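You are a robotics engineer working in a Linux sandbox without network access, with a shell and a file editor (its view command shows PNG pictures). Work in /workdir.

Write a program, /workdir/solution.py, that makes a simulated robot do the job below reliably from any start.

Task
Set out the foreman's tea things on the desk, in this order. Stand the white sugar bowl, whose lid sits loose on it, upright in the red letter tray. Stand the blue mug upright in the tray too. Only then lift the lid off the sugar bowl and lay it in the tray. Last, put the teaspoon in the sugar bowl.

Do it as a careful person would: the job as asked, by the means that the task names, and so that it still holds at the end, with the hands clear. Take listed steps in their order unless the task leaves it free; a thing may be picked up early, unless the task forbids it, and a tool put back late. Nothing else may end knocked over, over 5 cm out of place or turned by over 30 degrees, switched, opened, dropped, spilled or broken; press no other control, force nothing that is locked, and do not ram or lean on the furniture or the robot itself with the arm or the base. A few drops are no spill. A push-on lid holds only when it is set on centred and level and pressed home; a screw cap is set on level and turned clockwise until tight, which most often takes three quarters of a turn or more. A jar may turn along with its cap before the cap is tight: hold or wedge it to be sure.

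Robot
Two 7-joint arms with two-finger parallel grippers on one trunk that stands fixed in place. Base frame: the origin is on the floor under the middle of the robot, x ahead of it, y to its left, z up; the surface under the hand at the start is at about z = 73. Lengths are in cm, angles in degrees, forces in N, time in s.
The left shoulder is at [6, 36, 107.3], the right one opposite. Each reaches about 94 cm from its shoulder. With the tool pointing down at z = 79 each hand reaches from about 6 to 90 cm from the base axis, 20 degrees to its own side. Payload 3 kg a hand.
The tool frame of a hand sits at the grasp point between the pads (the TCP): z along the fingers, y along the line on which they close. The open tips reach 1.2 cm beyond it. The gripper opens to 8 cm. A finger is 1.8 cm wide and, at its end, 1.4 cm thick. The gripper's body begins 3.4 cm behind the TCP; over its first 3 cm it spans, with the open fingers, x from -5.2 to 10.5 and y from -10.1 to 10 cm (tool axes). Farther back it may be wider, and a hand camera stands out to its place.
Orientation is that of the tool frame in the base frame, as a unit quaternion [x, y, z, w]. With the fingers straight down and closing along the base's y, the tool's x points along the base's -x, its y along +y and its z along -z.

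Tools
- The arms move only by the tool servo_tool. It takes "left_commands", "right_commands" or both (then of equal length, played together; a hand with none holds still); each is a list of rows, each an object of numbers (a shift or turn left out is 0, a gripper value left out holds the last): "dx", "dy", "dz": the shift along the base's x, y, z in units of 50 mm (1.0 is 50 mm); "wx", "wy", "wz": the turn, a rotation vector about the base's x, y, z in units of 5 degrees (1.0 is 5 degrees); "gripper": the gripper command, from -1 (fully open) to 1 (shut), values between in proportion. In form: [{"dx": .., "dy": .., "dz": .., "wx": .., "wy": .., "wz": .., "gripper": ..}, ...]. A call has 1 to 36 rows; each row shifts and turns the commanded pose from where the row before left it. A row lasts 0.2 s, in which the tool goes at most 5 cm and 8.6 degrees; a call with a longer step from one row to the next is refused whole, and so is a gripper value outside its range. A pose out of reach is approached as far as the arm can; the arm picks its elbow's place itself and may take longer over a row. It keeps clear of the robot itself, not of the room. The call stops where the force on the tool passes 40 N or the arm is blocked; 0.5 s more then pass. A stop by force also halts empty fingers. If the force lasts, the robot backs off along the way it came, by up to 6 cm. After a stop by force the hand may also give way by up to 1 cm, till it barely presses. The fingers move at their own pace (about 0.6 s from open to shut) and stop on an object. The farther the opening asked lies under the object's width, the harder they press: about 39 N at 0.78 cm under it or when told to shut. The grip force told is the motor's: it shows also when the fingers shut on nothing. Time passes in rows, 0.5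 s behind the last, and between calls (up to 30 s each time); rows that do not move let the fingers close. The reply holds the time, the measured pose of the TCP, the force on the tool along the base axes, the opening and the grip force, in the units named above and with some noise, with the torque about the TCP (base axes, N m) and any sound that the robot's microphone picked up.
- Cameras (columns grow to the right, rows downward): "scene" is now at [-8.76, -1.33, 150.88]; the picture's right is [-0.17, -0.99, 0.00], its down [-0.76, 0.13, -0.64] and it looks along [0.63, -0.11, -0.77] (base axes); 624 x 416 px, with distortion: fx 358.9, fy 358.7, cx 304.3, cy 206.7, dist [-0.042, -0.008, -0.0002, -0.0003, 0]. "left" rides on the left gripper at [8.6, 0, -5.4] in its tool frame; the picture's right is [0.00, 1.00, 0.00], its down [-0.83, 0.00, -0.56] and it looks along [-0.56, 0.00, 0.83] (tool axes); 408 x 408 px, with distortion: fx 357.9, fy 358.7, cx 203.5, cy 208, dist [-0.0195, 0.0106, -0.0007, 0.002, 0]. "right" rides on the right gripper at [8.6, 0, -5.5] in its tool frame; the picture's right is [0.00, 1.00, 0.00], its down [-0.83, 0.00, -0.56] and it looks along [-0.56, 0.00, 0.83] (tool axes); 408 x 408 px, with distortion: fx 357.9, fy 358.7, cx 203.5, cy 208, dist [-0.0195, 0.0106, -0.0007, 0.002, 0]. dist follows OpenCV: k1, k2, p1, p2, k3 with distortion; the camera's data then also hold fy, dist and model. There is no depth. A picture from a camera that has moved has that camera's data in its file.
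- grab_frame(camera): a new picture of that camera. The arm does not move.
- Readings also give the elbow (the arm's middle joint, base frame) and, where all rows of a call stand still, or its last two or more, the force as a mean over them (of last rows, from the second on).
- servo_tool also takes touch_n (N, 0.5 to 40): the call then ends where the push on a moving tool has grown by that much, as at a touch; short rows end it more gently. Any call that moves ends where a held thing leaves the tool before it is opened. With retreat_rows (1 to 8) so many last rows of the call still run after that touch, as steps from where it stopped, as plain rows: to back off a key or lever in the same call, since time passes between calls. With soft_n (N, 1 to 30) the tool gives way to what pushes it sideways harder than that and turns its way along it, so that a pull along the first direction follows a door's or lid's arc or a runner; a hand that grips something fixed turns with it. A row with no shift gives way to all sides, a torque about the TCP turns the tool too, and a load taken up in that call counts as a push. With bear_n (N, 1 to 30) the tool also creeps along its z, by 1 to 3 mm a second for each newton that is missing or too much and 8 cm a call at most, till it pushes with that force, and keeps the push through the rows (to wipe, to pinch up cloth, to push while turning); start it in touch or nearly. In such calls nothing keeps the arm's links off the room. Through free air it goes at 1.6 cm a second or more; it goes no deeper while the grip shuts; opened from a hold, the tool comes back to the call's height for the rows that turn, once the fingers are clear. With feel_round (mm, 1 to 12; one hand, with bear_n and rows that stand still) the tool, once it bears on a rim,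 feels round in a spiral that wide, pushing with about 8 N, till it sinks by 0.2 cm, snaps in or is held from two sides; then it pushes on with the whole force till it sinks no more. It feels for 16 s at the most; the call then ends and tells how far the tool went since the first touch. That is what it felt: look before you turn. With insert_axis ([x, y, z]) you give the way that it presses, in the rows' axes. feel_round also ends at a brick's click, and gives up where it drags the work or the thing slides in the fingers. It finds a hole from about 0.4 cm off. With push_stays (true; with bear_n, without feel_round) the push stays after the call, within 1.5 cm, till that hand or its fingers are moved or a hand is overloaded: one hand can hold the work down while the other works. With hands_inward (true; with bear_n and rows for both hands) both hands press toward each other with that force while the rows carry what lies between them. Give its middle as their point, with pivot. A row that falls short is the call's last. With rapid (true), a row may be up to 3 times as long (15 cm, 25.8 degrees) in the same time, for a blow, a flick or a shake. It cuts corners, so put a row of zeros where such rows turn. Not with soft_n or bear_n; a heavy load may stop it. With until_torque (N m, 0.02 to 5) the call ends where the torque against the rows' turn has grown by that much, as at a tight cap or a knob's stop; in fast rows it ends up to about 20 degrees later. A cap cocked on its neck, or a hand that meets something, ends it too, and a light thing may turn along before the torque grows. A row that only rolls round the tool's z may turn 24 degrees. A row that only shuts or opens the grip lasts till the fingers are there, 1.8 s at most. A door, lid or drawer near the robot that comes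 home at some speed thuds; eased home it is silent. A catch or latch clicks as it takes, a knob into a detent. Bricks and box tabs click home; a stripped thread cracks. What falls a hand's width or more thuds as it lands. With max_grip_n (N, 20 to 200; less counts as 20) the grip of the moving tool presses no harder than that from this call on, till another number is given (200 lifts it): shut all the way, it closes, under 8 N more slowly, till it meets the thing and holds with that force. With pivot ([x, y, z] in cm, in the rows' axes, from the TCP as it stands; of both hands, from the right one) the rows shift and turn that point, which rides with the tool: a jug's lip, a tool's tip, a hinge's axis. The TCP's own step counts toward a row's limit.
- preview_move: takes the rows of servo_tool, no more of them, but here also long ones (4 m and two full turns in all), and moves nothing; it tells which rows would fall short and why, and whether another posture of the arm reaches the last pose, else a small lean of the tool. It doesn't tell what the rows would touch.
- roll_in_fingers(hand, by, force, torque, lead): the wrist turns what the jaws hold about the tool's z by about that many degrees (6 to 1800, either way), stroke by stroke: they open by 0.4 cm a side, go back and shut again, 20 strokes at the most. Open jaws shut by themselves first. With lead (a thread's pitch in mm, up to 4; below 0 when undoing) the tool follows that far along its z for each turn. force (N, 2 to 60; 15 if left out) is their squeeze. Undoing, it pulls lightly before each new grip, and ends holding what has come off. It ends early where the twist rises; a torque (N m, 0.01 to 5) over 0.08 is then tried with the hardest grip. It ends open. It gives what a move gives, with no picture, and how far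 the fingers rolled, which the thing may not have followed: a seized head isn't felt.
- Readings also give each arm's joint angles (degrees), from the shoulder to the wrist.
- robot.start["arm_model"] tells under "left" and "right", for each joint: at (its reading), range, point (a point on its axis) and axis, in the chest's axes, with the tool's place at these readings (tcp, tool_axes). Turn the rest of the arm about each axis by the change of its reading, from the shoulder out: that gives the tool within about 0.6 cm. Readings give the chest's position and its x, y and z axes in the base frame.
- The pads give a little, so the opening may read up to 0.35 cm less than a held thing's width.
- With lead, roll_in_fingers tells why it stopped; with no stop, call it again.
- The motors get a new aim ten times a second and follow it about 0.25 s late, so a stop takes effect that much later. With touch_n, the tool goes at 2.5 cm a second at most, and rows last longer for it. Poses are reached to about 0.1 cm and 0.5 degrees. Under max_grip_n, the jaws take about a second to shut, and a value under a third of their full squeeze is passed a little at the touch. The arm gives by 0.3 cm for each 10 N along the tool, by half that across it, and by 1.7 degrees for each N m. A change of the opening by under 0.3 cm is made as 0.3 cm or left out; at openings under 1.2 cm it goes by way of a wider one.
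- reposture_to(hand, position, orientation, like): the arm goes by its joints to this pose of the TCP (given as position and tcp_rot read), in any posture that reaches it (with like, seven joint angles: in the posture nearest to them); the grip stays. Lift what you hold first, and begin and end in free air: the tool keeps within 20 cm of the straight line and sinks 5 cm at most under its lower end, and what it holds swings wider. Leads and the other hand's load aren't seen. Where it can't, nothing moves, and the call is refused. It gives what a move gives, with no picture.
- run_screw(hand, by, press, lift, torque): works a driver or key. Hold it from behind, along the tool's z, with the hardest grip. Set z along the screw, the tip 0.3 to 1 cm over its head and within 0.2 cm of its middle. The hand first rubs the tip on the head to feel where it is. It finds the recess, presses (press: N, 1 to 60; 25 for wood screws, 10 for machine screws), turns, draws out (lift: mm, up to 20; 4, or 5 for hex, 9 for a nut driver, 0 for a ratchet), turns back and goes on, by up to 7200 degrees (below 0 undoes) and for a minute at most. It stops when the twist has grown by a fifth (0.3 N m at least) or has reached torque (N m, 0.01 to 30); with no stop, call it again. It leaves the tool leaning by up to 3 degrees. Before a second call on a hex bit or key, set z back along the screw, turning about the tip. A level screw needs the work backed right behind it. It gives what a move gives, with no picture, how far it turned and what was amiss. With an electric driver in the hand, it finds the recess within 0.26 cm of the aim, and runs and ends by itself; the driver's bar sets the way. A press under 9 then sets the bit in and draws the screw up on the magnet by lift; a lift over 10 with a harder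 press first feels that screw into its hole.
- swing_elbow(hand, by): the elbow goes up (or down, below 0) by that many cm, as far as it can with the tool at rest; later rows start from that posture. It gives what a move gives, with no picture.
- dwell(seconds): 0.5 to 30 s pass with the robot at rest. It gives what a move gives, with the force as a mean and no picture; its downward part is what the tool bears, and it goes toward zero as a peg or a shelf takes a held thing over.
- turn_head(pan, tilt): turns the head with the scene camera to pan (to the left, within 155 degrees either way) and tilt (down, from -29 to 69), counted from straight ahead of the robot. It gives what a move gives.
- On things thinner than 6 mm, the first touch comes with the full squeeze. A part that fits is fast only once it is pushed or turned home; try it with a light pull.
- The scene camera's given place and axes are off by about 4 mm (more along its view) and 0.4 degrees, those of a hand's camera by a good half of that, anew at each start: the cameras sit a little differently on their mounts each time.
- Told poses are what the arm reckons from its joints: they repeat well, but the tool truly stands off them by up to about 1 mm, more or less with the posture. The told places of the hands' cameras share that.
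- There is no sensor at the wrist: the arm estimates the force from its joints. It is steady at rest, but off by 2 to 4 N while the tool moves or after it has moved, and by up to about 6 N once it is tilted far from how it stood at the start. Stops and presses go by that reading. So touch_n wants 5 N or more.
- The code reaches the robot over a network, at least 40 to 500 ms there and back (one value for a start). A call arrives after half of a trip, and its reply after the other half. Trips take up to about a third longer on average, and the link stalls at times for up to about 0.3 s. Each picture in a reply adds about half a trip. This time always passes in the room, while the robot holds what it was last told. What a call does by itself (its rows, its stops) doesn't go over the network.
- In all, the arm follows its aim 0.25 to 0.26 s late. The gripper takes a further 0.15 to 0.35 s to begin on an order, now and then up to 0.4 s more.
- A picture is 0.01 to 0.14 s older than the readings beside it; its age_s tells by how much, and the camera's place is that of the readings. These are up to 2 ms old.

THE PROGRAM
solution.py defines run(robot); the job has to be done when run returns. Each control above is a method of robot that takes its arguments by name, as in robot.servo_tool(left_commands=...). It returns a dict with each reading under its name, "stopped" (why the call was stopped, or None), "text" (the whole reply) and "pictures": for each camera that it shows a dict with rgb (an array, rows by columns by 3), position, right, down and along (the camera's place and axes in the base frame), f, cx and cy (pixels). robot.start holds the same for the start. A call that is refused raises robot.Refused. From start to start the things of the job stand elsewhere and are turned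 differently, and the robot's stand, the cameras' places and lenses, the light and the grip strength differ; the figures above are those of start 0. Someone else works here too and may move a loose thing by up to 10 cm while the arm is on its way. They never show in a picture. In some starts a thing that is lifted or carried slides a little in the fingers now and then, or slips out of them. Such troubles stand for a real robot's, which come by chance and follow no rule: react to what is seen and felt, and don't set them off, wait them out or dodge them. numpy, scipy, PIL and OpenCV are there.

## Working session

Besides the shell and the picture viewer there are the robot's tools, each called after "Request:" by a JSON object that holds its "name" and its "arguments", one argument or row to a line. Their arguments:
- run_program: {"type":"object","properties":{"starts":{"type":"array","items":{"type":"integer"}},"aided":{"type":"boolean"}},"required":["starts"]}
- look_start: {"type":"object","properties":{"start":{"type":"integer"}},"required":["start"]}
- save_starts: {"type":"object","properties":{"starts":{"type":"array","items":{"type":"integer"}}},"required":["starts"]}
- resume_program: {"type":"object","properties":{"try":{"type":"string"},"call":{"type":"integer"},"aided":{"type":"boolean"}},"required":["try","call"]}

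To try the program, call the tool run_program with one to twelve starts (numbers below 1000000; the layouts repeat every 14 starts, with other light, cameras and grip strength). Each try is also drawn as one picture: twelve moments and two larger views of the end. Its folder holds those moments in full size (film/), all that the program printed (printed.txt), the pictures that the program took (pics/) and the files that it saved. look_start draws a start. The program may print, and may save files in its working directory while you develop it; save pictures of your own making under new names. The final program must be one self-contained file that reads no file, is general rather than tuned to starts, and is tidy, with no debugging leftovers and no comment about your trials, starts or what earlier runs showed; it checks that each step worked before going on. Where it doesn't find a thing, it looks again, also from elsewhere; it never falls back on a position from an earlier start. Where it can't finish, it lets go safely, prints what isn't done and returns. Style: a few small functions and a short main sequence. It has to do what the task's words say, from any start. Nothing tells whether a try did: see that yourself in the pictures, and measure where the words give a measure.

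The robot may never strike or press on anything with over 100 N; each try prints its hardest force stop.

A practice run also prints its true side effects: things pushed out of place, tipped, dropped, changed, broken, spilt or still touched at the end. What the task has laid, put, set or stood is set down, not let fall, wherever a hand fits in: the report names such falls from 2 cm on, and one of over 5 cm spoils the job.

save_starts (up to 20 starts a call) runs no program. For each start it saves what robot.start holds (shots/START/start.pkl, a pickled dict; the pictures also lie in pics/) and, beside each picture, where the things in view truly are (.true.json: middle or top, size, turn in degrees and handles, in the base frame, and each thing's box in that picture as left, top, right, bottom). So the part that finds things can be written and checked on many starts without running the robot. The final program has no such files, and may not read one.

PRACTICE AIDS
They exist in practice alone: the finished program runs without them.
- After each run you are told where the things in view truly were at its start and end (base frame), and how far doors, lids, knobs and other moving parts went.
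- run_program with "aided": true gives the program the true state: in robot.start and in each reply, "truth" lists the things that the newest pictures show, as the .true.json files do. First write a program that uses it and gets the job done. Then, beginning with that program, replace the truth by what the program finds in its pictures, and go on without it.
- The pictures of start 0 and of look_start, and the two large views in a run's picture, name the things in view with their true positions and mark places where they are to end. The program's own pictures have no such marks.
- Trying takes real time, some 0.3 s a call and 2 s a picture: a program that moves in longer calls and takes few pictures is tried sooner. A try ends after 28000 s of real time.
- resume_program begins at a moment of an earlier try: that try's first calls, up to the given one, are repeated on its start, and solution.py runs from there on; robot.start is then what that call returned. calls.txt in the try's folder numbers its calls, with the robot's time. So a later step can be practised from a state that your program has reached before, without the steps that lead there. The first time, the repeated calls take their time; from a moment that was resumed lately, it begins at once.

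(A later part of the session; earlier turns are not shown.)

```bash
cd /workdir; for s in 4 0 3 8 9 10; do echo == $s; cat runs/011_start$s/exp.txt; done
```

```text
== 4
bowl 0 i 0 t=0.9 [0.2, -0.3, -3.0] tilt 0 lid 4.4 w 7.96 F 32.7 
bowl 1 i 0 t=1.0 [0.2, -0.2, -3.0] tilt 0 lid 4.4 w 7.96 F 33.0 
bowl 2 i 0 t=1.1 [0.2, -0.1, -3.0] tilt 0 lid 4.4 w 7.96 F 33.4 
mug 0 i 0 t=0.9 [1.7, 4.2, -3.7] tilt 2 lid  w 0.61 F 35.2 
mug 1 i 0 t=1.0 [0.8, 4.4, -3.8] tilt 2 lid  w 0.61 F 35.6 
== 0
bowl 0 i 0 t=0.9 [0.2, 0.2, -2.9] tilt 0 lid 4.3 w 7.91 F 39.2 
bowl 1 i 0 t=1.1 [0.2, 0.1, -2.9] tilt 0 lid 4.4 w 7.92 F 35.9 
bowl 2 i 0 t=1.0 [0.2, 0.1, -2.9] tilt 0 lid 4.3 w 7.92 F 35.9 
bowl 2 i 1 t=2.9 [0.2, 0.1, -3.3] tilt 1 lid 4.3 w 7.74 F 38.2 
mug 0 i 0 t=0.9 [-3.2, 3.1, -3.9] tilt 2 lid  w 0.58 F 39.0 
mug 1 i 0 t=1.0 [-2.4, 3.1, -3.9] tilt 3 lid  w 0.58 F 39.0 
== 3
bowl 0 i 0 t=1.3 [0.2, 0.2, -2.9] tilt 0 lid 4.3 w 7.92 F 29.6 
bowl 1 i 0 t=1.2 [0.1, 0.2, -3.0] tilt 1 lid 4.4 w 7.92 F 29.6 
bowl 1 i 3 t=5.6 [-0.2, -0.1, -3.5] tilt 16 lid 4.1 w 7.73 F 31.8 
bowl 2 i 0 t=1.2 [0.2, 0.2, -2.9] tilt 0 lid 4.3 w 7.92 F 29.7 
mug 0 i 0 t=1.2 [4.6, 1.9, -3.6] tilt 1 lid  w 0.53 F 31.9 
mug 1 i 0 t=1.2 [4.6, 2.0, -3.8] tilt 1 lid  w 0.48 F 31.5 
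== 8
bowl 0 i 0 t=1.6 [-0.1, 0.0, -4.4] tilt 0 lid 4.3 w 7.67 F 34.2 
bowl 0 i 1 t=2.8 [-0.0, 0.0, -13.2] tilt 1 lid 13.2 w 7.59 F 31.8 
bowl 0 i 2 t=4.1 [5.1, 2.0, -13.8] tilt 0 lid 13.7 w 7.59 F 31.8 
bowl 0 i 3 t=5.2 [9.2, 2.0, -13.8] tilt 0 lid 13.7 w 7.59 F 31.7 
bowl 0 i 4 t=6.2 [13.1, 1.9, -13.8] tilt 0 lid 13.7 w 7.59 F 31.9 
bowl 0 i 5 t=7.2 [9.1, 2.0, -13.8] tilt 0 lid 13.7 w 7.59 F 31.6 
bowl 0 i 6 t=8.3 [5.2, 2.0, -13.9] tilt 0 lid 13.7 w 7.59 F 31.2 
bowl 0 i 7 t=9.5 [1.1, 1.9, -13.8] tilt 0 lid 13.7 w 7.59 F 31.6 
bowl 0 i 8 t=10.5 [5.1, 2.0, -13.8] tilt 0 lid 13.7 w 7.59 F 31.4 
bowl 0 i 9 t=11.6 [9.1, 2.0, -13.8] tilt 0 lid 13.7 w 7.59 F 31.8 
bowl 0 i 10 t=12.6 [13.1, 2.0, -13.9] tilt 0 lid 13.8 w 7.59 F 31.7 
bowl 0 i 11 t=13.7 [9.1, 2.0, -13.8] tilt 0 lid 13.7 w 7.59 F 31.0 
bowl 0 i 12 t=14.7 [5.1, 1.9, -13.8] tilt 0 lid 13.7 w 7.59 F 31.5 
bowl 0 i 13 t=15.7 [1.1, 1.9, -13.8] tilt 0 lid 13.7 w 7.59 F 31.3 
bowl 0 i 14 t=17.0 [1.1, 1.9, -8.8] tilt 0 lid 8.7 w 7.59 F 31.6 
bowl 0 i 15 t=18.0 [1.1, 1.9, -5.9] tilt 0 lid 5.8 w 7.59 F 31.2 
   the bowl is not to be seen
   the bowl is not to be seen
mug 0 i 0 t=1.0 [2.9, 4.5, -3.0] tilt 2 lid  w 0.59 F 35.3 
mug 1 i 0 t=1.0 [2.9, 4.5, -3.2] tilt 2 lid  w 0.59 F 35.0 
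== 9
bowl 0 i 0 t=1.1 [-0.0, -0.1, -3.2] tilt 0 lid 4.3 w 7.93 F 28.8 
bowl 1 i 0 t=1.0 [-0.0, -0.1, -3.1] tilt 0 lid 4.3 w 7.93 F 29.4 
bowl 2 i 0 t=1.1 [-0.1, -0.1, -3.1] tilt 0 lid 4.3 w 7.85 F 31.1 
mug 0 i 0 t=1.0 [2.6, 4.4, -3.1] tilt 1 lid  w 0.44 F 31.1 
mug 1 i 0 t=1.0 [3.6, 2.2, -3.0] tilt 2 lid  w 0.57 F 31.5 
== 10
bowl 0 i 0 t=1.2 [0.7, 0.4, -3.0] tilt 0 lid 4.4 w 7.9 F 41.0 
bowl 1 i 0 t=1.2 [0.4, 0.2, -3.1] tilt 0 lid 4.4 w 7.92 F 40.9 
bowl 2 i 0 t=1.1 [0.2, 0.1, -3.1] tilt 0 lid 4.3 w 7.9 F 41.2 
mug 0 i 0 t=1.3 [0.2, -5.2, -3.9] tilt 2 lid  w 0.59 F 41.1 
mug 1 i 0 t=1.3 [0.5, -5.2, -3.8] tilt 2 lid  w 0.61 F 40.9 
```

```bash
cd /workdir && ls && cat build.sh && cat src/a_shapes.py src/b_vision.py
```

```text
build.sh
dev
pics
runs
shots
solution.py
src
start0
#!/bin/bash
cd /workdir; cat src/a_shapes.py src/b_vision.py src/c_hands.py src/d_plan.py src/e_job.py > dev/core.py
cp dev/core.py solution.py; [ "$1" = dev ] && cat dev/wrap.py >> solution.py
[ "$2" = cheat ] && echo "_CHEAT=True" >> solution.py
python3 -c "import ast;ast.parse(open('solution.py').read())"; wc -l dev/core.py
"""Sets out the tea things: sugar bowl and mug into the tray, lid off, teaspoon in.

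The things are found by fitting their known shapes to the colours in the pictures. Each
move is planned over a height map of the desk, and is checked by touch and by a new look.
Lengths are in cm and angles in degrees. A hand's pose is [x, y, z, yaw, tilt, roll]: at
zero angles the fingers point down and the camera is on the robot's side; a positive tilt
swings the fingers away from the camera's side.
"""
from collections import namedtuple
from contextlib import suppress
from copy import copy
from dataclasses import dataclass, replace
from itertools import product

import cv2
import numpy as np
from scipy.spatial.transform import Rotation

DESK = 73.0
TRAY_FLOOR = DESK + 0.4
TRAY_HALF = np.array([12.0, 16.5])
LID_SEAT = 5.8


class Mishap(Exception):
    """Something went otherwise than planned; the step can be tried again."""


# ---------------------------------------------------------------- shapes

def rings(*profile, count=32):
    """Points of a round body, from (radius, height) pairs."""
    a = np.linspace(0, 2 * np.pi, count, endpoint=False)
    return np.vstack([np.c_[r * np.cos(a), r * np.sin(a), np.full(count, z)] for r, z in profile])


def block(xs, ys, zs):
    return np.array(list(product(xs, ys, zs)), float)


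def strip(*path):
    """Pieces of a bent strip in the xz plane, from (x, z, half width, half thickness)."""
    cuts = [block((x - t, x + t), (-w, w), (z - t, z + t)) for x, z, w, t in path]
    return [np.vstack(pair) for pair in zip(cuts, cuts[1:])]


MUG_HANDLE = strip((3.9, 8.1, .55, .25), (5.4, 8.3, .55, .25), (6.7, 7.25, .55, .25), (7.15, 5.9, .55, .25),
                   (6.85, 4.45, .55, .25), (5.75, 2.8, .55, .25), (4, 1.7, .55, .25))
BOWL_BODY = [rings((2.9, 0), (3.6, 1), (4.2, 2), (4.47, 3.2), (4.3, 4.2), (3.9, 5.5)), rings((3.93, 5.5), (3.93, 6.4))]
LID_TOP = [rings((3.9, 0.7), (3.8, 0.9), (1, 1.8)), rings((0.6, 2.3), (1.1, 2.9), (0.55, 3.5))]
SPOON_HANDLE = strip((-6.9, .15, .25, .06), (-6.3, .15, .45, .06), (-5, .1, .46, .06), (-2, .6, .24, .06),
                     (1.2, 1.2, .18, .06), (2.7, 1.2, .34, .06))
SPOON_SCOOP = rings((1, 0.95), (0.6, 0.35)) * (2.3, 1.45, 1) + (4.7, 0, 0)
TRAY_WALLS = [block((-12.6, -12.3), (-17.1, 17.1), (0, 6.3)), block((12.3, 12.6), (-17.1, 17.1), (0, 6.3)),
              block((-12.6, 12.6), (16.8, 17.1), (0, 6.3)), block((-12.6, 12.6), (-17.1, -16.8), (0, 0.9)),
              block((-12.6, -9.8), (-17.1, -16.8), (0, 6.3)), block((9.8, 12.6), (-17.1, -16.8), (0, 6.3))]

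# Each shape is a list of layers, the topmost first; a layer is a colour and its convex parts.
SHAPES = {
    "tray": [("red", [block((-12.4, 12.4), (-16.9, 16.9), (0, 0.4)), *TRAY_WALLS])],
    "mug": [("shaded", [rings((3.8, 9.5))]), ("blue", [rings((3.65, 0), (3.75, 0.4), (3.9, 9.45)), *MUG_HANDLE])],
    "bowl": [("shaded", [rings((3.53, 6.45))]), ("shaded", BOWL_BODY)],
    "lidded bowl": [("white", [part + (0, 0, LID_SEAT) for part in LID_TOP]), ("shaded", BOWL_BODY)],
    "lid": [("white", [*LID_TOP, rings((3.3, 0), (3.3, 0.7))])],
    "spoon": [("metal", [SPOON_SCOOP, *SPOON_HANDLE])],
}


def turned(points, yaw):
    """Points turned about the vertical; both arguments may be arrays."""
    c, s = np.cos(np.radians(yaw)), np.sin(np.radians(yaw))
    x, y, z = np.moveaxis(np.asarray(points, float), -1, 0)
    return np.stack(np.broadcast_arrays(c * x - s * y, s * x + c * y, z), -1)


@dataclass(frozen=True)
class Thing:
    """A shape at a place (the middle of its foot); pitch lowers its +x end."""
    shape: str
    place: np.ndarray
    yaw: float = 0.0
    pitch: float = 0.0
    seen_from: float = np.inf

    @property
    def name(self):
        return self.shape.split()[-1]

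    def turn(self):
        return Rotation.from_euler("ZY", (self.yaw, self.pitch), degrees=True).as_matrix()

    def layers(self):
        turn = self.turn()
        return [(colour, [part @ turn.T + self.place for part in parts]) for colour, parts in SHAPES[self.shape]]

    def parts(self):
        return [part for _, parts in self.layers() for part in parts]

    def points(self):
        return np.vstack(self.parts())

    def shifted(self, dx, dy, dyaw=0.0):
        return replace(self, place=self.place + (dx, dy, 0), yaw=self.yaw + dyaw)


def in_tray(tray, thing):
    return np.all(np.abs(turned(thing.place - tray.place, -tray.yaw)[:2]) < TRAY_HALF)


# ---------------------------------------------------------------- seeing

CELL = 0.25
GRID = np.stack(np.meshgrid(np.arange(15, 125, CELL), np.arange(-90, 100, CELL), [0.0],
                            indexing="ij"), -1)[:, :, 0]
WORK_AREA = (GRID[..., 0] > 48) & (GRID[..., 0] < 101)
GOOD_FIT = {"tray": 0.8, "mug": 0.8, "bowl": 0.6, "lid": 0.8, "spoon": 0.6}


def on_grid(points):
    """The grid's column and row for each point."""
    return (points[..., 1::-1] - GRID[0, 0, 1::-1]) / CELL


def fill(image, corners, value):
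    hull = cv2.convexHull(np.clip(corners * 16, -1e5, 1e5).round().astype(np.int32))
    cv2.fillConvexPoly(image, hull, value, cv2.LINE_8, 4)


def pick(image, pixels):
    """The image's values at these columns and rows, and 0 outside of it."""
    column, row = np.moveaxis(np.round(pixels).astype(np.int32), -1, 0)
    inside = (column >= 0) & (column < image.shape[1]) & (row >= 0) & (row < image.shape[0])
    return image[row * inside, column * inside] * inside


def disc(radius):
    size = 2 * int(round(radius)) + 1
    return cv2.getStructuringElement(cv2.MORPH_ELLIPSE, (size, size))


def ramp(value, middle, width):
    return np.clip((value - middle) / width, -1, 1)


def sort_colours(logs, scale):
    """For each colour a map from -1 (not it) to 1 (it); scale is in pixels per cm."""
    light, redness, blueness = logs[..., 1], logs[..., 0] - logs[..., 1], logs[..., 2] - logs[..., 1]
    wood, red = (redness > 0.15) & (redness < 0.48) & (blueness < -0.03), redness > 0.56
    pale = light - 2.5 * np.minimum(redness, 0.42) - 2 * np.maximum(blueness, 0)
    white = ramp(pale, np.median(pale[wood | red] if (wood | red).any() else pale) + 0.55, 0.2)
    blue, wood = ramp(blueness, 0.11, 0.09), wood & (white < 0)
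    broad = np.ones((int(3.4 * scale) | 1,) * 2, np.uint8)
    narrow = (np.maximum(cv2.morphologyEx(light, cv2.MORPH_BLACKHAT, broad),
                         cv2.morphologyEx(light, cv2.MORPH_TOPHAT, broad)) / 0.6
              + cv2.morphologyEx(np.minimum(redness, 0.5), cv2.MORPH_BLACKHAT, broad) / 0.16)
    return {"wood": np.float32(wood), "white": white, "blue": blue,
            "shaded": np.maximum(np.maximum(white, ramp(-redness, -0.16, 0.06)), -0.3) - np.maximum(blue, 0) * 2,
            "red": ramp(redness, 0.56, 0.1) * (wood | (redness > 0.48)), "metal": ramp(narrow, 1.1, 0.6)}


def find_edges(image, strong):
    """A complex map of edges: its size tells how clear the edge is, its angle twice the slope's direction."""
    slopes = cv2.Sobel(image, -1, 1, 0, scale=1 / 8) + 1j * cv2.Sobel(image, -1, 0, 1, scale=1 / 8)
    edges = np.sum(np.atleast_3d(slopes) ** 2, axis=-1)
    return edges * np.tanh(np.sqrt(np.abs(edges)) / strong) / (np.abs(edges) + 1e-9)


def blurred(edges, width):
    return cv2.GaussianBlur(edges.real, (0, 0), width) + 1j * cv2.GaussianBlur(edges.imag, (0, 0), width)


def outline(mask):
    """The pixels on the mask's outline, and the edge that is to be expected at each."""
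    loops = [loop[:, 0] for loop in cv2.findContours(mask, cv2.RETR_LIST, cv2.CHAIN_APPROX_NONE)[0]]
    loops.append(np.zeros((0, 2), int))
    along = np.vstack([np.roll(loop, 3, 0) - np.roll(loop, -3, 0) for loop in loops]) @ (1, 1j)
    return np.vstack(loops), -along ** 2 / (np.abs(along) ** 2 + 1e-9)


class View:
    """A picture with its camera, its colour maps and the pixels that nothing known hides."""

    def __init__(self, picture, sideways=0.0):
        self.rgb = np.asarray(picture["rgb"], np.uint8)
        self.axes = Rotation.from_matrix([picture[k] for k in ("right", "down", "along")]).as_matrix()
        self.eye = np.array(picture["position"], float) + sideways * self.axes[0]
        self.focal = np.array([picture["f"], picture.get("fy", picture["f"])], float)
        self.centre = np.array([picture["cx"], picture["cy"]], float)
        self.dist = np.array(picture.get("dist", np.zeros(5)), float)
        self.clear = np.pad(np.ones(np.subtract(self.rgb.shape[:2], 4), np.uint8), 2)
        self.scale = self.focal[0] / max(self.eye[2] - DESK, 14)
        self.logs = np.log(cv2.GaussianBlur(self.rgb.astype(np.float32), (0, 0), 0.8) + 10)
        self.colours = sort_colours(self.logs, self.scale)
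        edges = find_edges(self.logs, 0.08)
        self.edges = 0.6 * blurred(edges, 0.6) + 0.6 * blurred(edges, 0.15 * self.scale)

    def project(self, points):
        q = (points - self.eye) @ self.axes.T
        x, y = np.moveaxis(np.clip(q[..., :2] / np.maximum(q[..., 2:], 0.5), -4, 4), -1, 0)
        k1, k2, p1, p2, k3 = self.dist
        r2 = np.minimum(x * x + y * y, 1.6)
        gain = 1 + r2 * (k1 + r2 * (k2 + r2 * k3))
        return np.stack([x * gain + 2 * p1 * x * y + p2 * (r2 + 2 * x * x),
                         y * gain + p1 * (r2 + 2 * y * y) + 2 * p2 * x * y], -1) * self.focal + self.centre

    def flatten(self, image, height):
        """The image as it lies on the level plane at that height, on the desk's grid."""
        pixels = self.project(GRID + (0, 0, height)).astype(np.float32)
        return cv2.remap(np.float32(image), pixels, None, cv2.INTER_LINEAR)

    def cover(self, parts):
        mask = np.zeros_like(self.clear)
        for part in parts:
            fill(mask, self.project(part), 1)
        return mask

    def without(self, parts, margin=4):
        view = copy(self)
        view.clear = self.clear & (1 - cv2.dilate(self.cover(parts), disc(margin)))
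        return view

    def share(self, thing):
        """How much of the thing is in sight."""
        return pick(self.clear, self.project(thing.points())).mean()

    def distance(self, thing):
        return np.linalg.norm(thing.place - self.eye)

    def matches(self, thing):
        """For each layer of the thing the evidence and length of its outline, then of its colour and area."""
        free, rows = self.clear, []
        for colour, parts in thing.layers():
            mask = self.cover(parts)
            pixels, expected = outline(mask)
            found = np.real(pick(self.edges, pixels) * expected.conj())[pick(free, pixels) > 0]
            area = cv2.countNonZero(mask & free)
            rows.append((found.sum(), len(found), cv2.mean(self.colours[colour], mask & free)[0] * area, area))
            free = free & (1 - mask)
        return np.array(rows)

    def score(self, thing):
        edge, _, colour, _ = self.matches(thing).sum(0)
        return edge + 0.4 * colour / self.scale

    def unrest(self, thing):
        """How full of edges the ground round the thing is."""
        mask, scale = self.cover(thing.parts()), self.focal[0] / self.distance(thing)
        ring = cv2.dilate(mask, disc(2 * scale)) - cv2.dilate(mask, disc(0.7 * scale))
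        return cv2.mean(np.abs(self.edges), ring & self.clear)[0]

    def quality(self, thing):
        """Above 0 where the thing has its outline and its colours; a flat spoon also needs calm ground round it."""
        edge, length, colour, area = self.matches(thing).T
        quality = edge.sum() / (length.sum() + 1) + np.min(colour / (area + 1)) / 4 - GOOD_FIT[thing.name]
        if thing.shape == "spoon" and not thing.pitch:
            quality -= 4 * max(self.unrest(thing) - 0.35, 0)
        return quality


def climb(view, thing, step=0.3):
    """Shifts and turns the thing until it explains the picture best."""
    spin = {"tray": 3.0, "mug": 15.0, "spoon": 8.0}.get(thing.shape)
    moves = [(1, 0, 0), (-1, 0, 0), (0, 1, 0), (0, -1, 0)]
    if spin:
        moves += [(0, 0, spin), (0, 0, -spin)]
        moves += [(*turned((0, side, 0), thing.yaw)[:2], way * spin) for side in (-.5, .5) for way in (-1, 1)]
    best = view.score(thing)
    while step > 0.02:
        trials = [thing.shifted(*np.multiply(move, step)) for move in moves]
        scores = [view.score(trial) for trial in trials]
        if max(scores) > best:
            best, thing = max(scores), trials[int(np.argmax(scores))]
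        else:
            step /= 2
    return thing


def refine(view, thing):
    """The best fit near the thing; the mug's handle and the tray's opening are looked for all round."""
    long, wide, step = {"tray": (4, 4, 0.8), "spoon": (5, 2, 0.4)}.get(thing.shape, (2, 2, 0.45))
    shifts = turned(block(range(-long, long + 1), range(-wide, wide + 1), [0]) * step, thing.yaw)
    thing = climb(view, max((thing.shifted(*shift) for shift in shifts), key=view.score), step * 0.7)
    turns = {"mug": range(12, 349, 8), "tray": [180]}.get(thing.shape)
    if turns:
        other = climb(view, max((thing.shifted(0, 0, turn) for turn in turns), key=view.score))
        if view.score(other) > 1.02 * view.score(thing):
            return other
    return thing


def stencil(shape, yaw, reach):
    """Weights for the colour and the edges of the shape's topmost layer, as seen from above."""
    foot = np.zeros((2 * reach + 1,) * 2, np.uint8)
    for part in Thing(shape, np.zeros(3), yaw).layers()[0][1]:
        fill(foot, part[:, 1::-1] / CELL + reach, 1)
    rim = cv2.dilate(foot, disc(7)) - cv2.dilate(foot, disc(2))
    pixels, expected = outline(foot)
    edges = np.zeros(foot.shape, complex)
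    edges[pixels[:, 1], pixels[:, 0]] = expected / len(expected)
    return np.float32(np.dstack([(foot / foot.sum() - rim / rim.sum()) / 2, edges.real, edges.imag]))


def guesses(view, shape):
    """The places and turns where the shape's topmost layer best matches the flattened picture."""
    colour, parts = SHAPES[shape][0]
    height = DESK + (3 if shape == "tray" else np.median(parts[0][:, 2]))
    clear = view.flatten(cv2.erode(view.clear, disc(3)), height)
    edges = blurred(find_edges(view.flatten(view.logs, height), 0.12), 0.7) * clear
    tint = view.flatten(np.maximum(view.colours[colour], 0), height) * clear
    reach = int(np.linalg.norm(np.vstack(parts)[:, :2], axis=1).max() / CELL) + 8
    left, top, wide, high = cv2.boundingRect(np.uint8(WORK_AREA & (clear > 0)))
    if not wide:
        return
    flat = np.pad(np.float32(np.dstack([tint, edges.real, edges.imag])), ((reach,), (reach,), (0,)))
    flat = flat[top:top + high + 2 * reach, left:left + wide + 2 * reach]
    yaws = {"spoon": range(0, 360, 5), "tray": range(0, 180, 6)}.get(shape, [0])
    matches = np.array([cv2.matchTemplate(flat, stencil(shape, yaw, reach), cv2.TM_CCORR) for yaw in yaws])
    places = GRID[top:top + high, left:left + wide] + (0, 0, DESK)
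    for _ in range(1 if shape == "tray" else 3):
        turn, row, column = np.unravel_index(np.argmax(matches), matches.shape)
        if matches[turn, row, column] > 0.3:
            yield Thing(shape, places[row, column], yaws[turn])
        matches[:, np.linalg.norm(places - places[row, column], axis=-1) < 4] = 0


def detect(view, shape, tray):
    """Fits of the shape anywhere in the view, standing on the desk or in the tray."""
    for thing in guesses(view, shape):
        if tray and shape != "tray" and in_tray(tray, thing):
            thing = replace(thing, place=np.r_[thing.place[:2], TRAY_FLOOR])
        thing = refine(view, thing)
        if view.share(thing) > (0.6 if shape == "tray" else 0.8):
            yield thing


def with_true_lid(view, bowl):
    """The bowl with or without its lid, as the inner edge of its rim tells."""
    edge, length, _, _ = view.matches(climb(view, replace(bowl, shape="bowl")))[0]
    return climb(view, replace(bowl, shape="bowl" if edge > 0.6 * length else "lidded bowl"))


def leaning_spoon(view, bowl):
    """The best fit of a spoon that rests in the bowl."""
    spoons = [Thing("spoon", bowl.place + turned((-3.4, 0, 5.35), yaw), yaw, 48) for yaw in range(0, 360, 3)]
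    return climb(view, max(spoons, key=view.score))
```

```bash
cd /workdir && cat src/c_hands.py src/d_plan.py
```

```text
# ---------------------------------------------------------------- the hands

DOWN = Rotation.from_euler("y", 180, degrees=True)
HAND_BODY = [block((-3.1, 3.1), (-10.3, 10.3), (-10.5, -3.4)), block((-5.2, -3), (-2, 2), (-8.3, -4.5)),
             block((3, 8), (-2.2, 2.2), (-9, -6)), block((8, 10.5), (-2.2, 2.2), (-8, -4.9)),
             block((-4.5, 4.5), (-4.5, 4.5), (-30, -11))]


def rotation(poses):
    return Rotation.from_euler("ZYX", poses[..., 3:] * (1, -1, 1), degrees=True) * DOWN


def placed(points, poses):
    """Points of the tool frame in the base frame, for one pose or a list of them."""
    return points @ rotation(poses).inv().as_matrix() + poses[..., None, :3]


def fingers(opening):
    return [block((-half, half), (side * opening / 2, side * (opening / 2 + thick)), span)
            for side in (-1, 1) for half, thick, span in ((0.9, 1.8, (-1, 1.2)), (1.1, 2.9, (-3.4, -1)))]


def hand_points(opening):
    """Points that fill the hand and the room that its fingers sweep, in the tool frame."""
    swept = [np.vstack(fingers(opening)[i::2]) for i in (0, 1)]
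    spans = [zip(part.min(0), part.max(0), (1.6, 1.6, 7)) for part in swept + HAND_BODY]
    return np.vstack([block(*(np.linspace(a, b, int((b - a) / gap) + 2) for a, b, gap in span)) for span in spans])


def raised(poses, by):
    return poses + (0, 0, by, 0, 0, 0)


def backed(poses, by):
    """The poses shifted level towards the camera's side."""
    return np.concatenate([poses[..., :3] + turned((-by, 0, 0), poses[..., 3]), poses[..., 3:]], -1)


def withdrawn(pose, by):
    """The pose drawn back along the fingers."""
    return np.r_[placed(np.array([[0, 0, -by]]), pose)[0], pose[3:]]


def apart(poses, pose):
    """How unlike the poses are but for their height; below 1 they count as the same."""
    gap = np.abs(poses - pose)
    return np.hypot(gap[..., 0], gap[..., 1]) / 2 + gap[..., 3:].sum(-1) / 20


def in_steps(corners, step):
    """Poses along the corners, at most that many cm and 7 degrees apart."""
    poses = [corners[0]]
    for a, b in zip(corners, corners[1:]):
        count = max(np.linalg.norm((b - a)[:3]) / step, np.abs(b - a)[3:].sum() / 7)
        poses += list(np.linspace(a, b, int(np.ceil(count - 1e-6)) + 1)[1:])
    return np.array(poses)


class Hand:
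    """One arm with its gripper and camera; load holds the parts of what it carries."""

    def __init__(self, robot, name):
        self.robot, self.name, self.side = robot, name, 1 if name == "left" else -1
        self.shoulder = np.array([6, 36 * self.side, 107.3])
        self.rest = np.array([35, 48 * self.side, 108, 0, 0, 0.0])
        self.reading, self.load, self.sideways = robot.start, [], 0.0
        self.pose, self.aim, self.failed = self.measured(), self.rest, []

    @property
    def width(self):
        return self.reading[self.name + "_grip_width"]

    def measured(self):
        turn = Rotation.from_quat(self.reading[self.name + "_tcp_rot"]) * DOWN.inv()
        angles = turn.as_euler("ZYX", degrees=True) * (1, -1, 1)
        return self.unwound(np.r_[self.reading[self.name + "_position"], angles])

    def twist(self, poses):
        """How far the wrist is turned from the middle of its range."""
        x, y, _ = np.moveaxis(poses[..., :3] - self.shoulder, -1, 0)
        return poses[..., 3] - np.degrees(np.arctan2(y, x)) + 45 * self.side

    def unwound(self, poses):
        return poses - np.multiply.outer(np.round(self.twist(poses) / 360), (0, 0, 0, 360, 0, 0))

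    def strain(self, poses):
        """A cost for each pose that grows near the arm's limits, and is endless beyond them."""
        axis = rotation(poses).apply((0, 0, 1))
        flange = poses[:, :3] - 20.7 * axis - self.shoulder
        outward = flange - axis * np.sum(flange * axis, 1, keepdims=True)
        wrist = flange - 8.8 * outward / np.linalg.norm(outward, axis=1, keepdims=True)
        span, level = np.linalg.norm(wrist, axis=1), np.linalg.norm(wrist[:, :2], axis=1)
        forearm = np.arccos(np.clip((476 + span ** 2) / (78.6 * span), -1, 1)) - np.arctan2(wrist[:, 2], level)
        tool = np.arctan2(-axis[:, 2], np.sum(axis[:, :2] * wrist[:, :2], 1) / level)
        bend, twist, tilt = np.degrees(tool - forearm) - 12, np.abs(self.twist(poses)), np.abs(poses[:, 4])
        cost = ((np.maximum(span - 62, 0) / 4) ** 2 + (np.maximum(18 - bend, 0) / 8) ** 2
                + (twist / 140) ** 4 + (tilt / 30) ** 4 + tilt / 40)
        return np.where((span < 70.8) & (twist < 152) & (tilt < 42), cost, np.inf)

    def habit(self, poses):
        """A small cost for leaving the pose aimed at, and a large one for poses that went wrong."""
        return np.minimum(apart(poses, self.aim) / 4, 0.6) + sum(4 * (apart(poses, bad) < 1) for bad in self.failed)

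    def send(self, rows, **options):
        self.reading = self.robot.servo_tool(**{self.name + "_commands": rows}, **options)
        return self.reading["stopped"]

    def follow(self, poses, step=4.5, **options):
        """Goes through the poses; tells why it stopped, or None."""
        way = in_steps([self.pose, *poses], step)
        turns = rotation(way)
        rows = [dict(zip(("dx", "dy", "dz", "wx", "wy", "wz"), map(float, np.r_[
            way[i + 1, :3] - way[i, :3], (turns[i + 1] * turns[i].inv()).as_rotvec(degrees=True)] / 5)))
            for i in range(len(way) - 1)]
        for first in range(0, len(rows), 36):
            stopped = self.send(rows[first:first + 36], **options)
            if stopped:
                self.pose = self.measured()
                return stopped
        self.pose = way[-1]
        if np.linalg.norm((self.measured() - self.pose)[:3]) > 0.8:
            self.pose = self.measured()
            return "the arm fell short"
        return None

    def move(self, *poses, step=4.5):
        stopped = self.follow(poses, step)
        if stopped:
            raise Mishap(stopped)

    def lower(self, pose, step=0.5):
        """Lines up over the pose and goes down to it; tells whether a touch ended that."""
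        self.move(raised(pose, self.pose[2] - pose[2]))
        return self.follow([pose], step, touch_n=6) is not None

    def grip(self, opening):
        self.send([{"gripper": float(1 - opening / 4)}, {}, {}, {}])

    def view(self):
        picture = self.robot.grab_frame(camera=self.name)["pictures"][self.name]
        view, pose = View(picture, self.sideways), self.measured()
        view = view.without([placed(part, pose) for part in fingers(self.width)], 14)
        return view.without([placed(part, pose) for part in self.load], 18)

    def calibrate(self):
        """Finds how far the camera sits to the side, from where it sees the shut pads."""
        self.grip(0)
        view = self.view()
        spot = placed(np.array([[0.9, 0, 0.3]]), self.measured())[0]
        column, row = view.project(spot)
        slope = np.gradient(np.log(view.rgb[int(row) - 8:int(row) + 9, :, 1].mean(0) + 4))
        pixel = np.arange(len(slope))
        offsets, reach = np.arange(-25, 25, 0.25), np.arange(28, 48, 0.5)
        mirror = [np.sum(np.maximum(-np.interp(column + o - reach, pixel, slope), 0)
                         * np.maximum(np.interp(column + o + reach, pixel, slope), 0)) for o in offsets]
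        self.sideways -= offsets[np.argmax(mirror)] * ((spot - view.eye) @ view.axes[2]) / view.focal[0]
        self.grip(8)


# ---------------------------------------------------------------- planning

def by_tips(tips, yaw, tilt):
    """The pose that has the middle of the fingertips at that point."""
    return withdrawn(np.r_[tips, yaw, tilt, 0.0], 1.2)


# The hand's poses on each thing, in the thing's own frame.
HOLDS = {
    "bowl": [by_tips((0, 0, 5.15 + tilt / 150), 0, tilt) for tilt in (0, 10, 20, 28)],
    "lid": [by_tips((0, 0, 2.2 + tilt / 150), 0, tilt) for tilt in (0, 10, 20, 28)],
    "mug": [by_tips(turned((3.7, 0, 6.5 + tilt / 29), at), at + side, tilt)
            for at, side, tilt in product(range(60, 301, 20), (-90, 90), (0, 15, 25, 35))],
    "spoon": [by_tips((along, 0, 0.9 * np.sin(np.radians(abs(tilt)))), flip, tilt)
              for along, flip, tilt in product((-2, 1, -3.5), (0, 180), (0, 22, -30, -40))],
}
# The opening to come with, how far behind the thing the fingers go down, how far they feel
# beyond the grasp for the bowl's shoulder or the desk, the widths of a sound hold, and how
# far the hand may be turned from a hold: a spoon then swings into line as the fingers shut.
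Grip = namedtuple("Grip", "opening behind beyond least most skews")
GRIPS = {"bowl": Grip(8.0, 2.6, 0.4, 7.72, 8.0, range(0, 360, 15)),
         "lid": Grip(4.6, 0, 0, 1.4, 2.3, range(0, 360, 15)),
         "mug": Grip(3.6, 0, 0, 0.2, 1.1, [0]),
         "spoon": Grip(8.0, 0, 0.4, 0.2, 1.2, [0, -20, 20, -40, 40, -55, 55, -66, 66])}
Move = namedtuple("Move", "cost hand thing hold grasp goal release")
RELAY_COST = 5.0


def holding(name, things):
    """The hand's pose for each of the things (rows) in each of the holds (columns)."""
    holds = np.array(HOLDS[name])
    poses = [np.c_[holds[:, :3] @ thing.turn().T + thing.place, holds[:, 3] + thing.yaw,
                   holds[:, 4] - thing.pitch * np.cos(np.radians(holds[:, 3])), holds[:, 5]] for thing in things]
    return np.reshape(poses, (-1, len(holds), 6))


def clearance(heights, points):
    """How high each set of points is, at the least, above what stands under it."""
    return np.min(points[..., 2] - pick(heights, on_grid(points)), axis=-1)


def pose_costs(hand, poses, grip, maps):
    """What each pose costs the hand; maps holds height maps, each with the cost of running into it."""
    listed = hand.unwound(poses.reshape(-1, 6))
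    if not len(listed):
        return poses[..., 0]
    costs = hand.strain(listed) + hand.habit(listed)
    body = hand_points(grip.opening)
    for by, batch in product({0, grip.behind}, range(0, len(listed), 1000)):
        near = batch + np.flatnonzero(np.isfinite(costs[batch:batch + 1000]))
        if len(near):
            points = placed(body, backed(listed[near], by))
            costs[near] += sum(np.where(clearance(heights, points) > 0.4, 0, cost) for cost, heights in maps)
    return costs.reshape(poses.shape[:-1])


def grasps(thing, heights):
    """Poses to take the thing in, for each skew (rows) and hold (columns), and what they cost."""
    skews = np.array(GRIPS[thing.name].skews, float)[:, None]
    poses = holding(thing.name, [thing]) + skews[..., None] * (0, 0, 0, 1, 0, 0)
    if thing.name != "spoon":
        return poses, 0.0
    pivots = poses[..., None, :3]
    swung = turned(thing.points() - pivots, skews[..., None]) + pivots
    low_end = np.maximum(-2.7 - np.array(HOLDS["spoon"])[:, 0], 0)
    return poses, np.where((clearance(heights, swung) > 0) | (skews == 0), (skews / 25) ** 2 + 1.5 * low_end, np.inf)


def lying_at(shape, places, heights):
    """The shape at each of the places in a number of turns, wherever it has room."""
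    things = [Thing(shape, place, turn) for place, turn in product(places, range(0, 360, 20))]
    return [thing for thing in things if clearance(heights, thing.points()) > 0]


def tray_goals(thing, desk):
    """Free places in the tray with their costs: best in a corner and well away from what stands there."""
    tray, is_lid = desk.things["tray"], thing.name == "lid"
    others = [other.place for other in desk.others(thing.name, "tray")]
    spots = product((-6, -3, 0, 3, 6), range(-10, 11, 4)) if is_lid else product((-5.4, 0, 5.4), (-9.6, 0, 9.6))
    places = [tray.place + turned((x, y, TRAY_FLOOR - DESK), tray.yaw) for x, y in spots]

    def cost(place):
        crowding = sum(max(15 - np.linalg.norm((place - other)[:2]), 0) for other in others) / 5
        return crowding + (not is_lid) * (11 - np.linalg.norm((place - tray.place)[:2])) / 3

    goals = lying_at(thing.shape, places, desk.heights(1.8, thing.name))
    return goals, [cost(goal.place) for goal in goals]


def bowl_goals(desk):
    """The spoon leaning steeply in the bowl, with its tip a little past the middle of the bottom."""
    spoons = [Thing("spoon", np.zeros(3), yaw, 56) for yaw in range(0, 360, 15)]
    return [replace(spoon, place=desk.things["bowl"].place + turned((1.0, 0, 0.8), spoon.yaw)
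                    - spoon.turn() @ (7, 0, 0.9)) for spoon in spoons], [0.0] * len(spoons)


def relay_stops(thing, desk):
    """Places on the bare desk from where the thing could be taken anew."""
    spots = sorted(product((9, 15, 21), range(-42, 43, 7)), key=lambda spot: np.hypot(2 * spot[0] - 18, spot[1]))
    places = [np.array([desk.front() + x, y, DESK]) for x, y in spots]
    stops = lying_at(thing.shape, places, desk.heights(4, thing.name))
    return stops[:210:4] if thing.name == "mug" else stops[:240]


def plan(name, desk, hands, held=None):
    """The cheapest next move: straight to the goal or, where that is awkward, first to a handier place."""
    thing, grip = held.thing if held else desk.pieces(name)[name], GRIPS[name]
    maps = [(2.0, desk.heights(1.5, name)), (np.inf, desk.heights(0.7, name))]
    goals, goal_costs = bowl_goals(desk) if name == "spoon" else tray_goals(thing, desk)
    ends = goals + relay_stops(thing, desk)
    releases, (starts, swing) = holding(name, ends), grasps(thing, maps[1][1])
    puts = np.array([pose_costs(hand, releases, grip, maps) for hand in hands])
    finish = np.min(puts[:, :len(goals)] + np.c_[goal_costs], axis=1, keepdims=True, initial=np.inf)
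    onward = np.min(puts[:, len(goals):] + finish, axis=(0, 2)) + RELAY_COST
    puts += np.c_[np.r_[goal_costs, onward] + [np.linalg.norm(end.place - thing.place) / 40 for end in ends]]
    if held:
        takes = np.full((len(hands), 1, len(HOLDS[name])), np.inf)
        takes[hands.index(held.hand), 0, held.hold] = 0
    else:
        takes = np.array([pose_costs(hand, starts, grip, maps) + swing for hand in hands])
    costs = takes.min(1) + puts.min(1, initial=np.inf)
    side, hold = np.unravel_index(np.argmin(costs), costs.shape)
    if np.isinf(costs[side, hold]):
        raise Mishap("there is no room for the hand")
    hand, skew, end = hands[side], np.argmin(takes[side, :, hold]), np.argmin(puts[side, :, hold])
    return Move(costs[side, hold], hand, thing, hold, hand.unwound(starts[skew, hold]),
                ends[end], hand.unwound(releases[end, hold]))


def route(hand, end, heights):
    """Poses to the end, or above it, that keep the hand and its load clear of everything."""
    points = np.vstack([hand_points(hand.width), *hand.load])
    gap, step = (2.6, 2.4) if hand.load else (2.5, 4.0)
    drawn_back = [np.r_[min(pose[0], 66), pose[1:]] for pose in (hand.pose, end)]
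    ways = [in_steps(corners, step) for corners in ([hand.pose, end], [hand.pose, *drawn_back, end])]
    for way in ways:
        need = way[:, 2] + gap - clearance(heights, placed(points, way))
        away = step * np.abs(np.subtract.outer(np.arange(len(way)), np.arange(len(way))))
        way[:, 2] = np.maximum(way[:, 2], np.max(need - np.maximum(away - step, 0), axis=1))
    return min(ways, key=lambda way: way[:, 2].max() + len(way) / 2)
```

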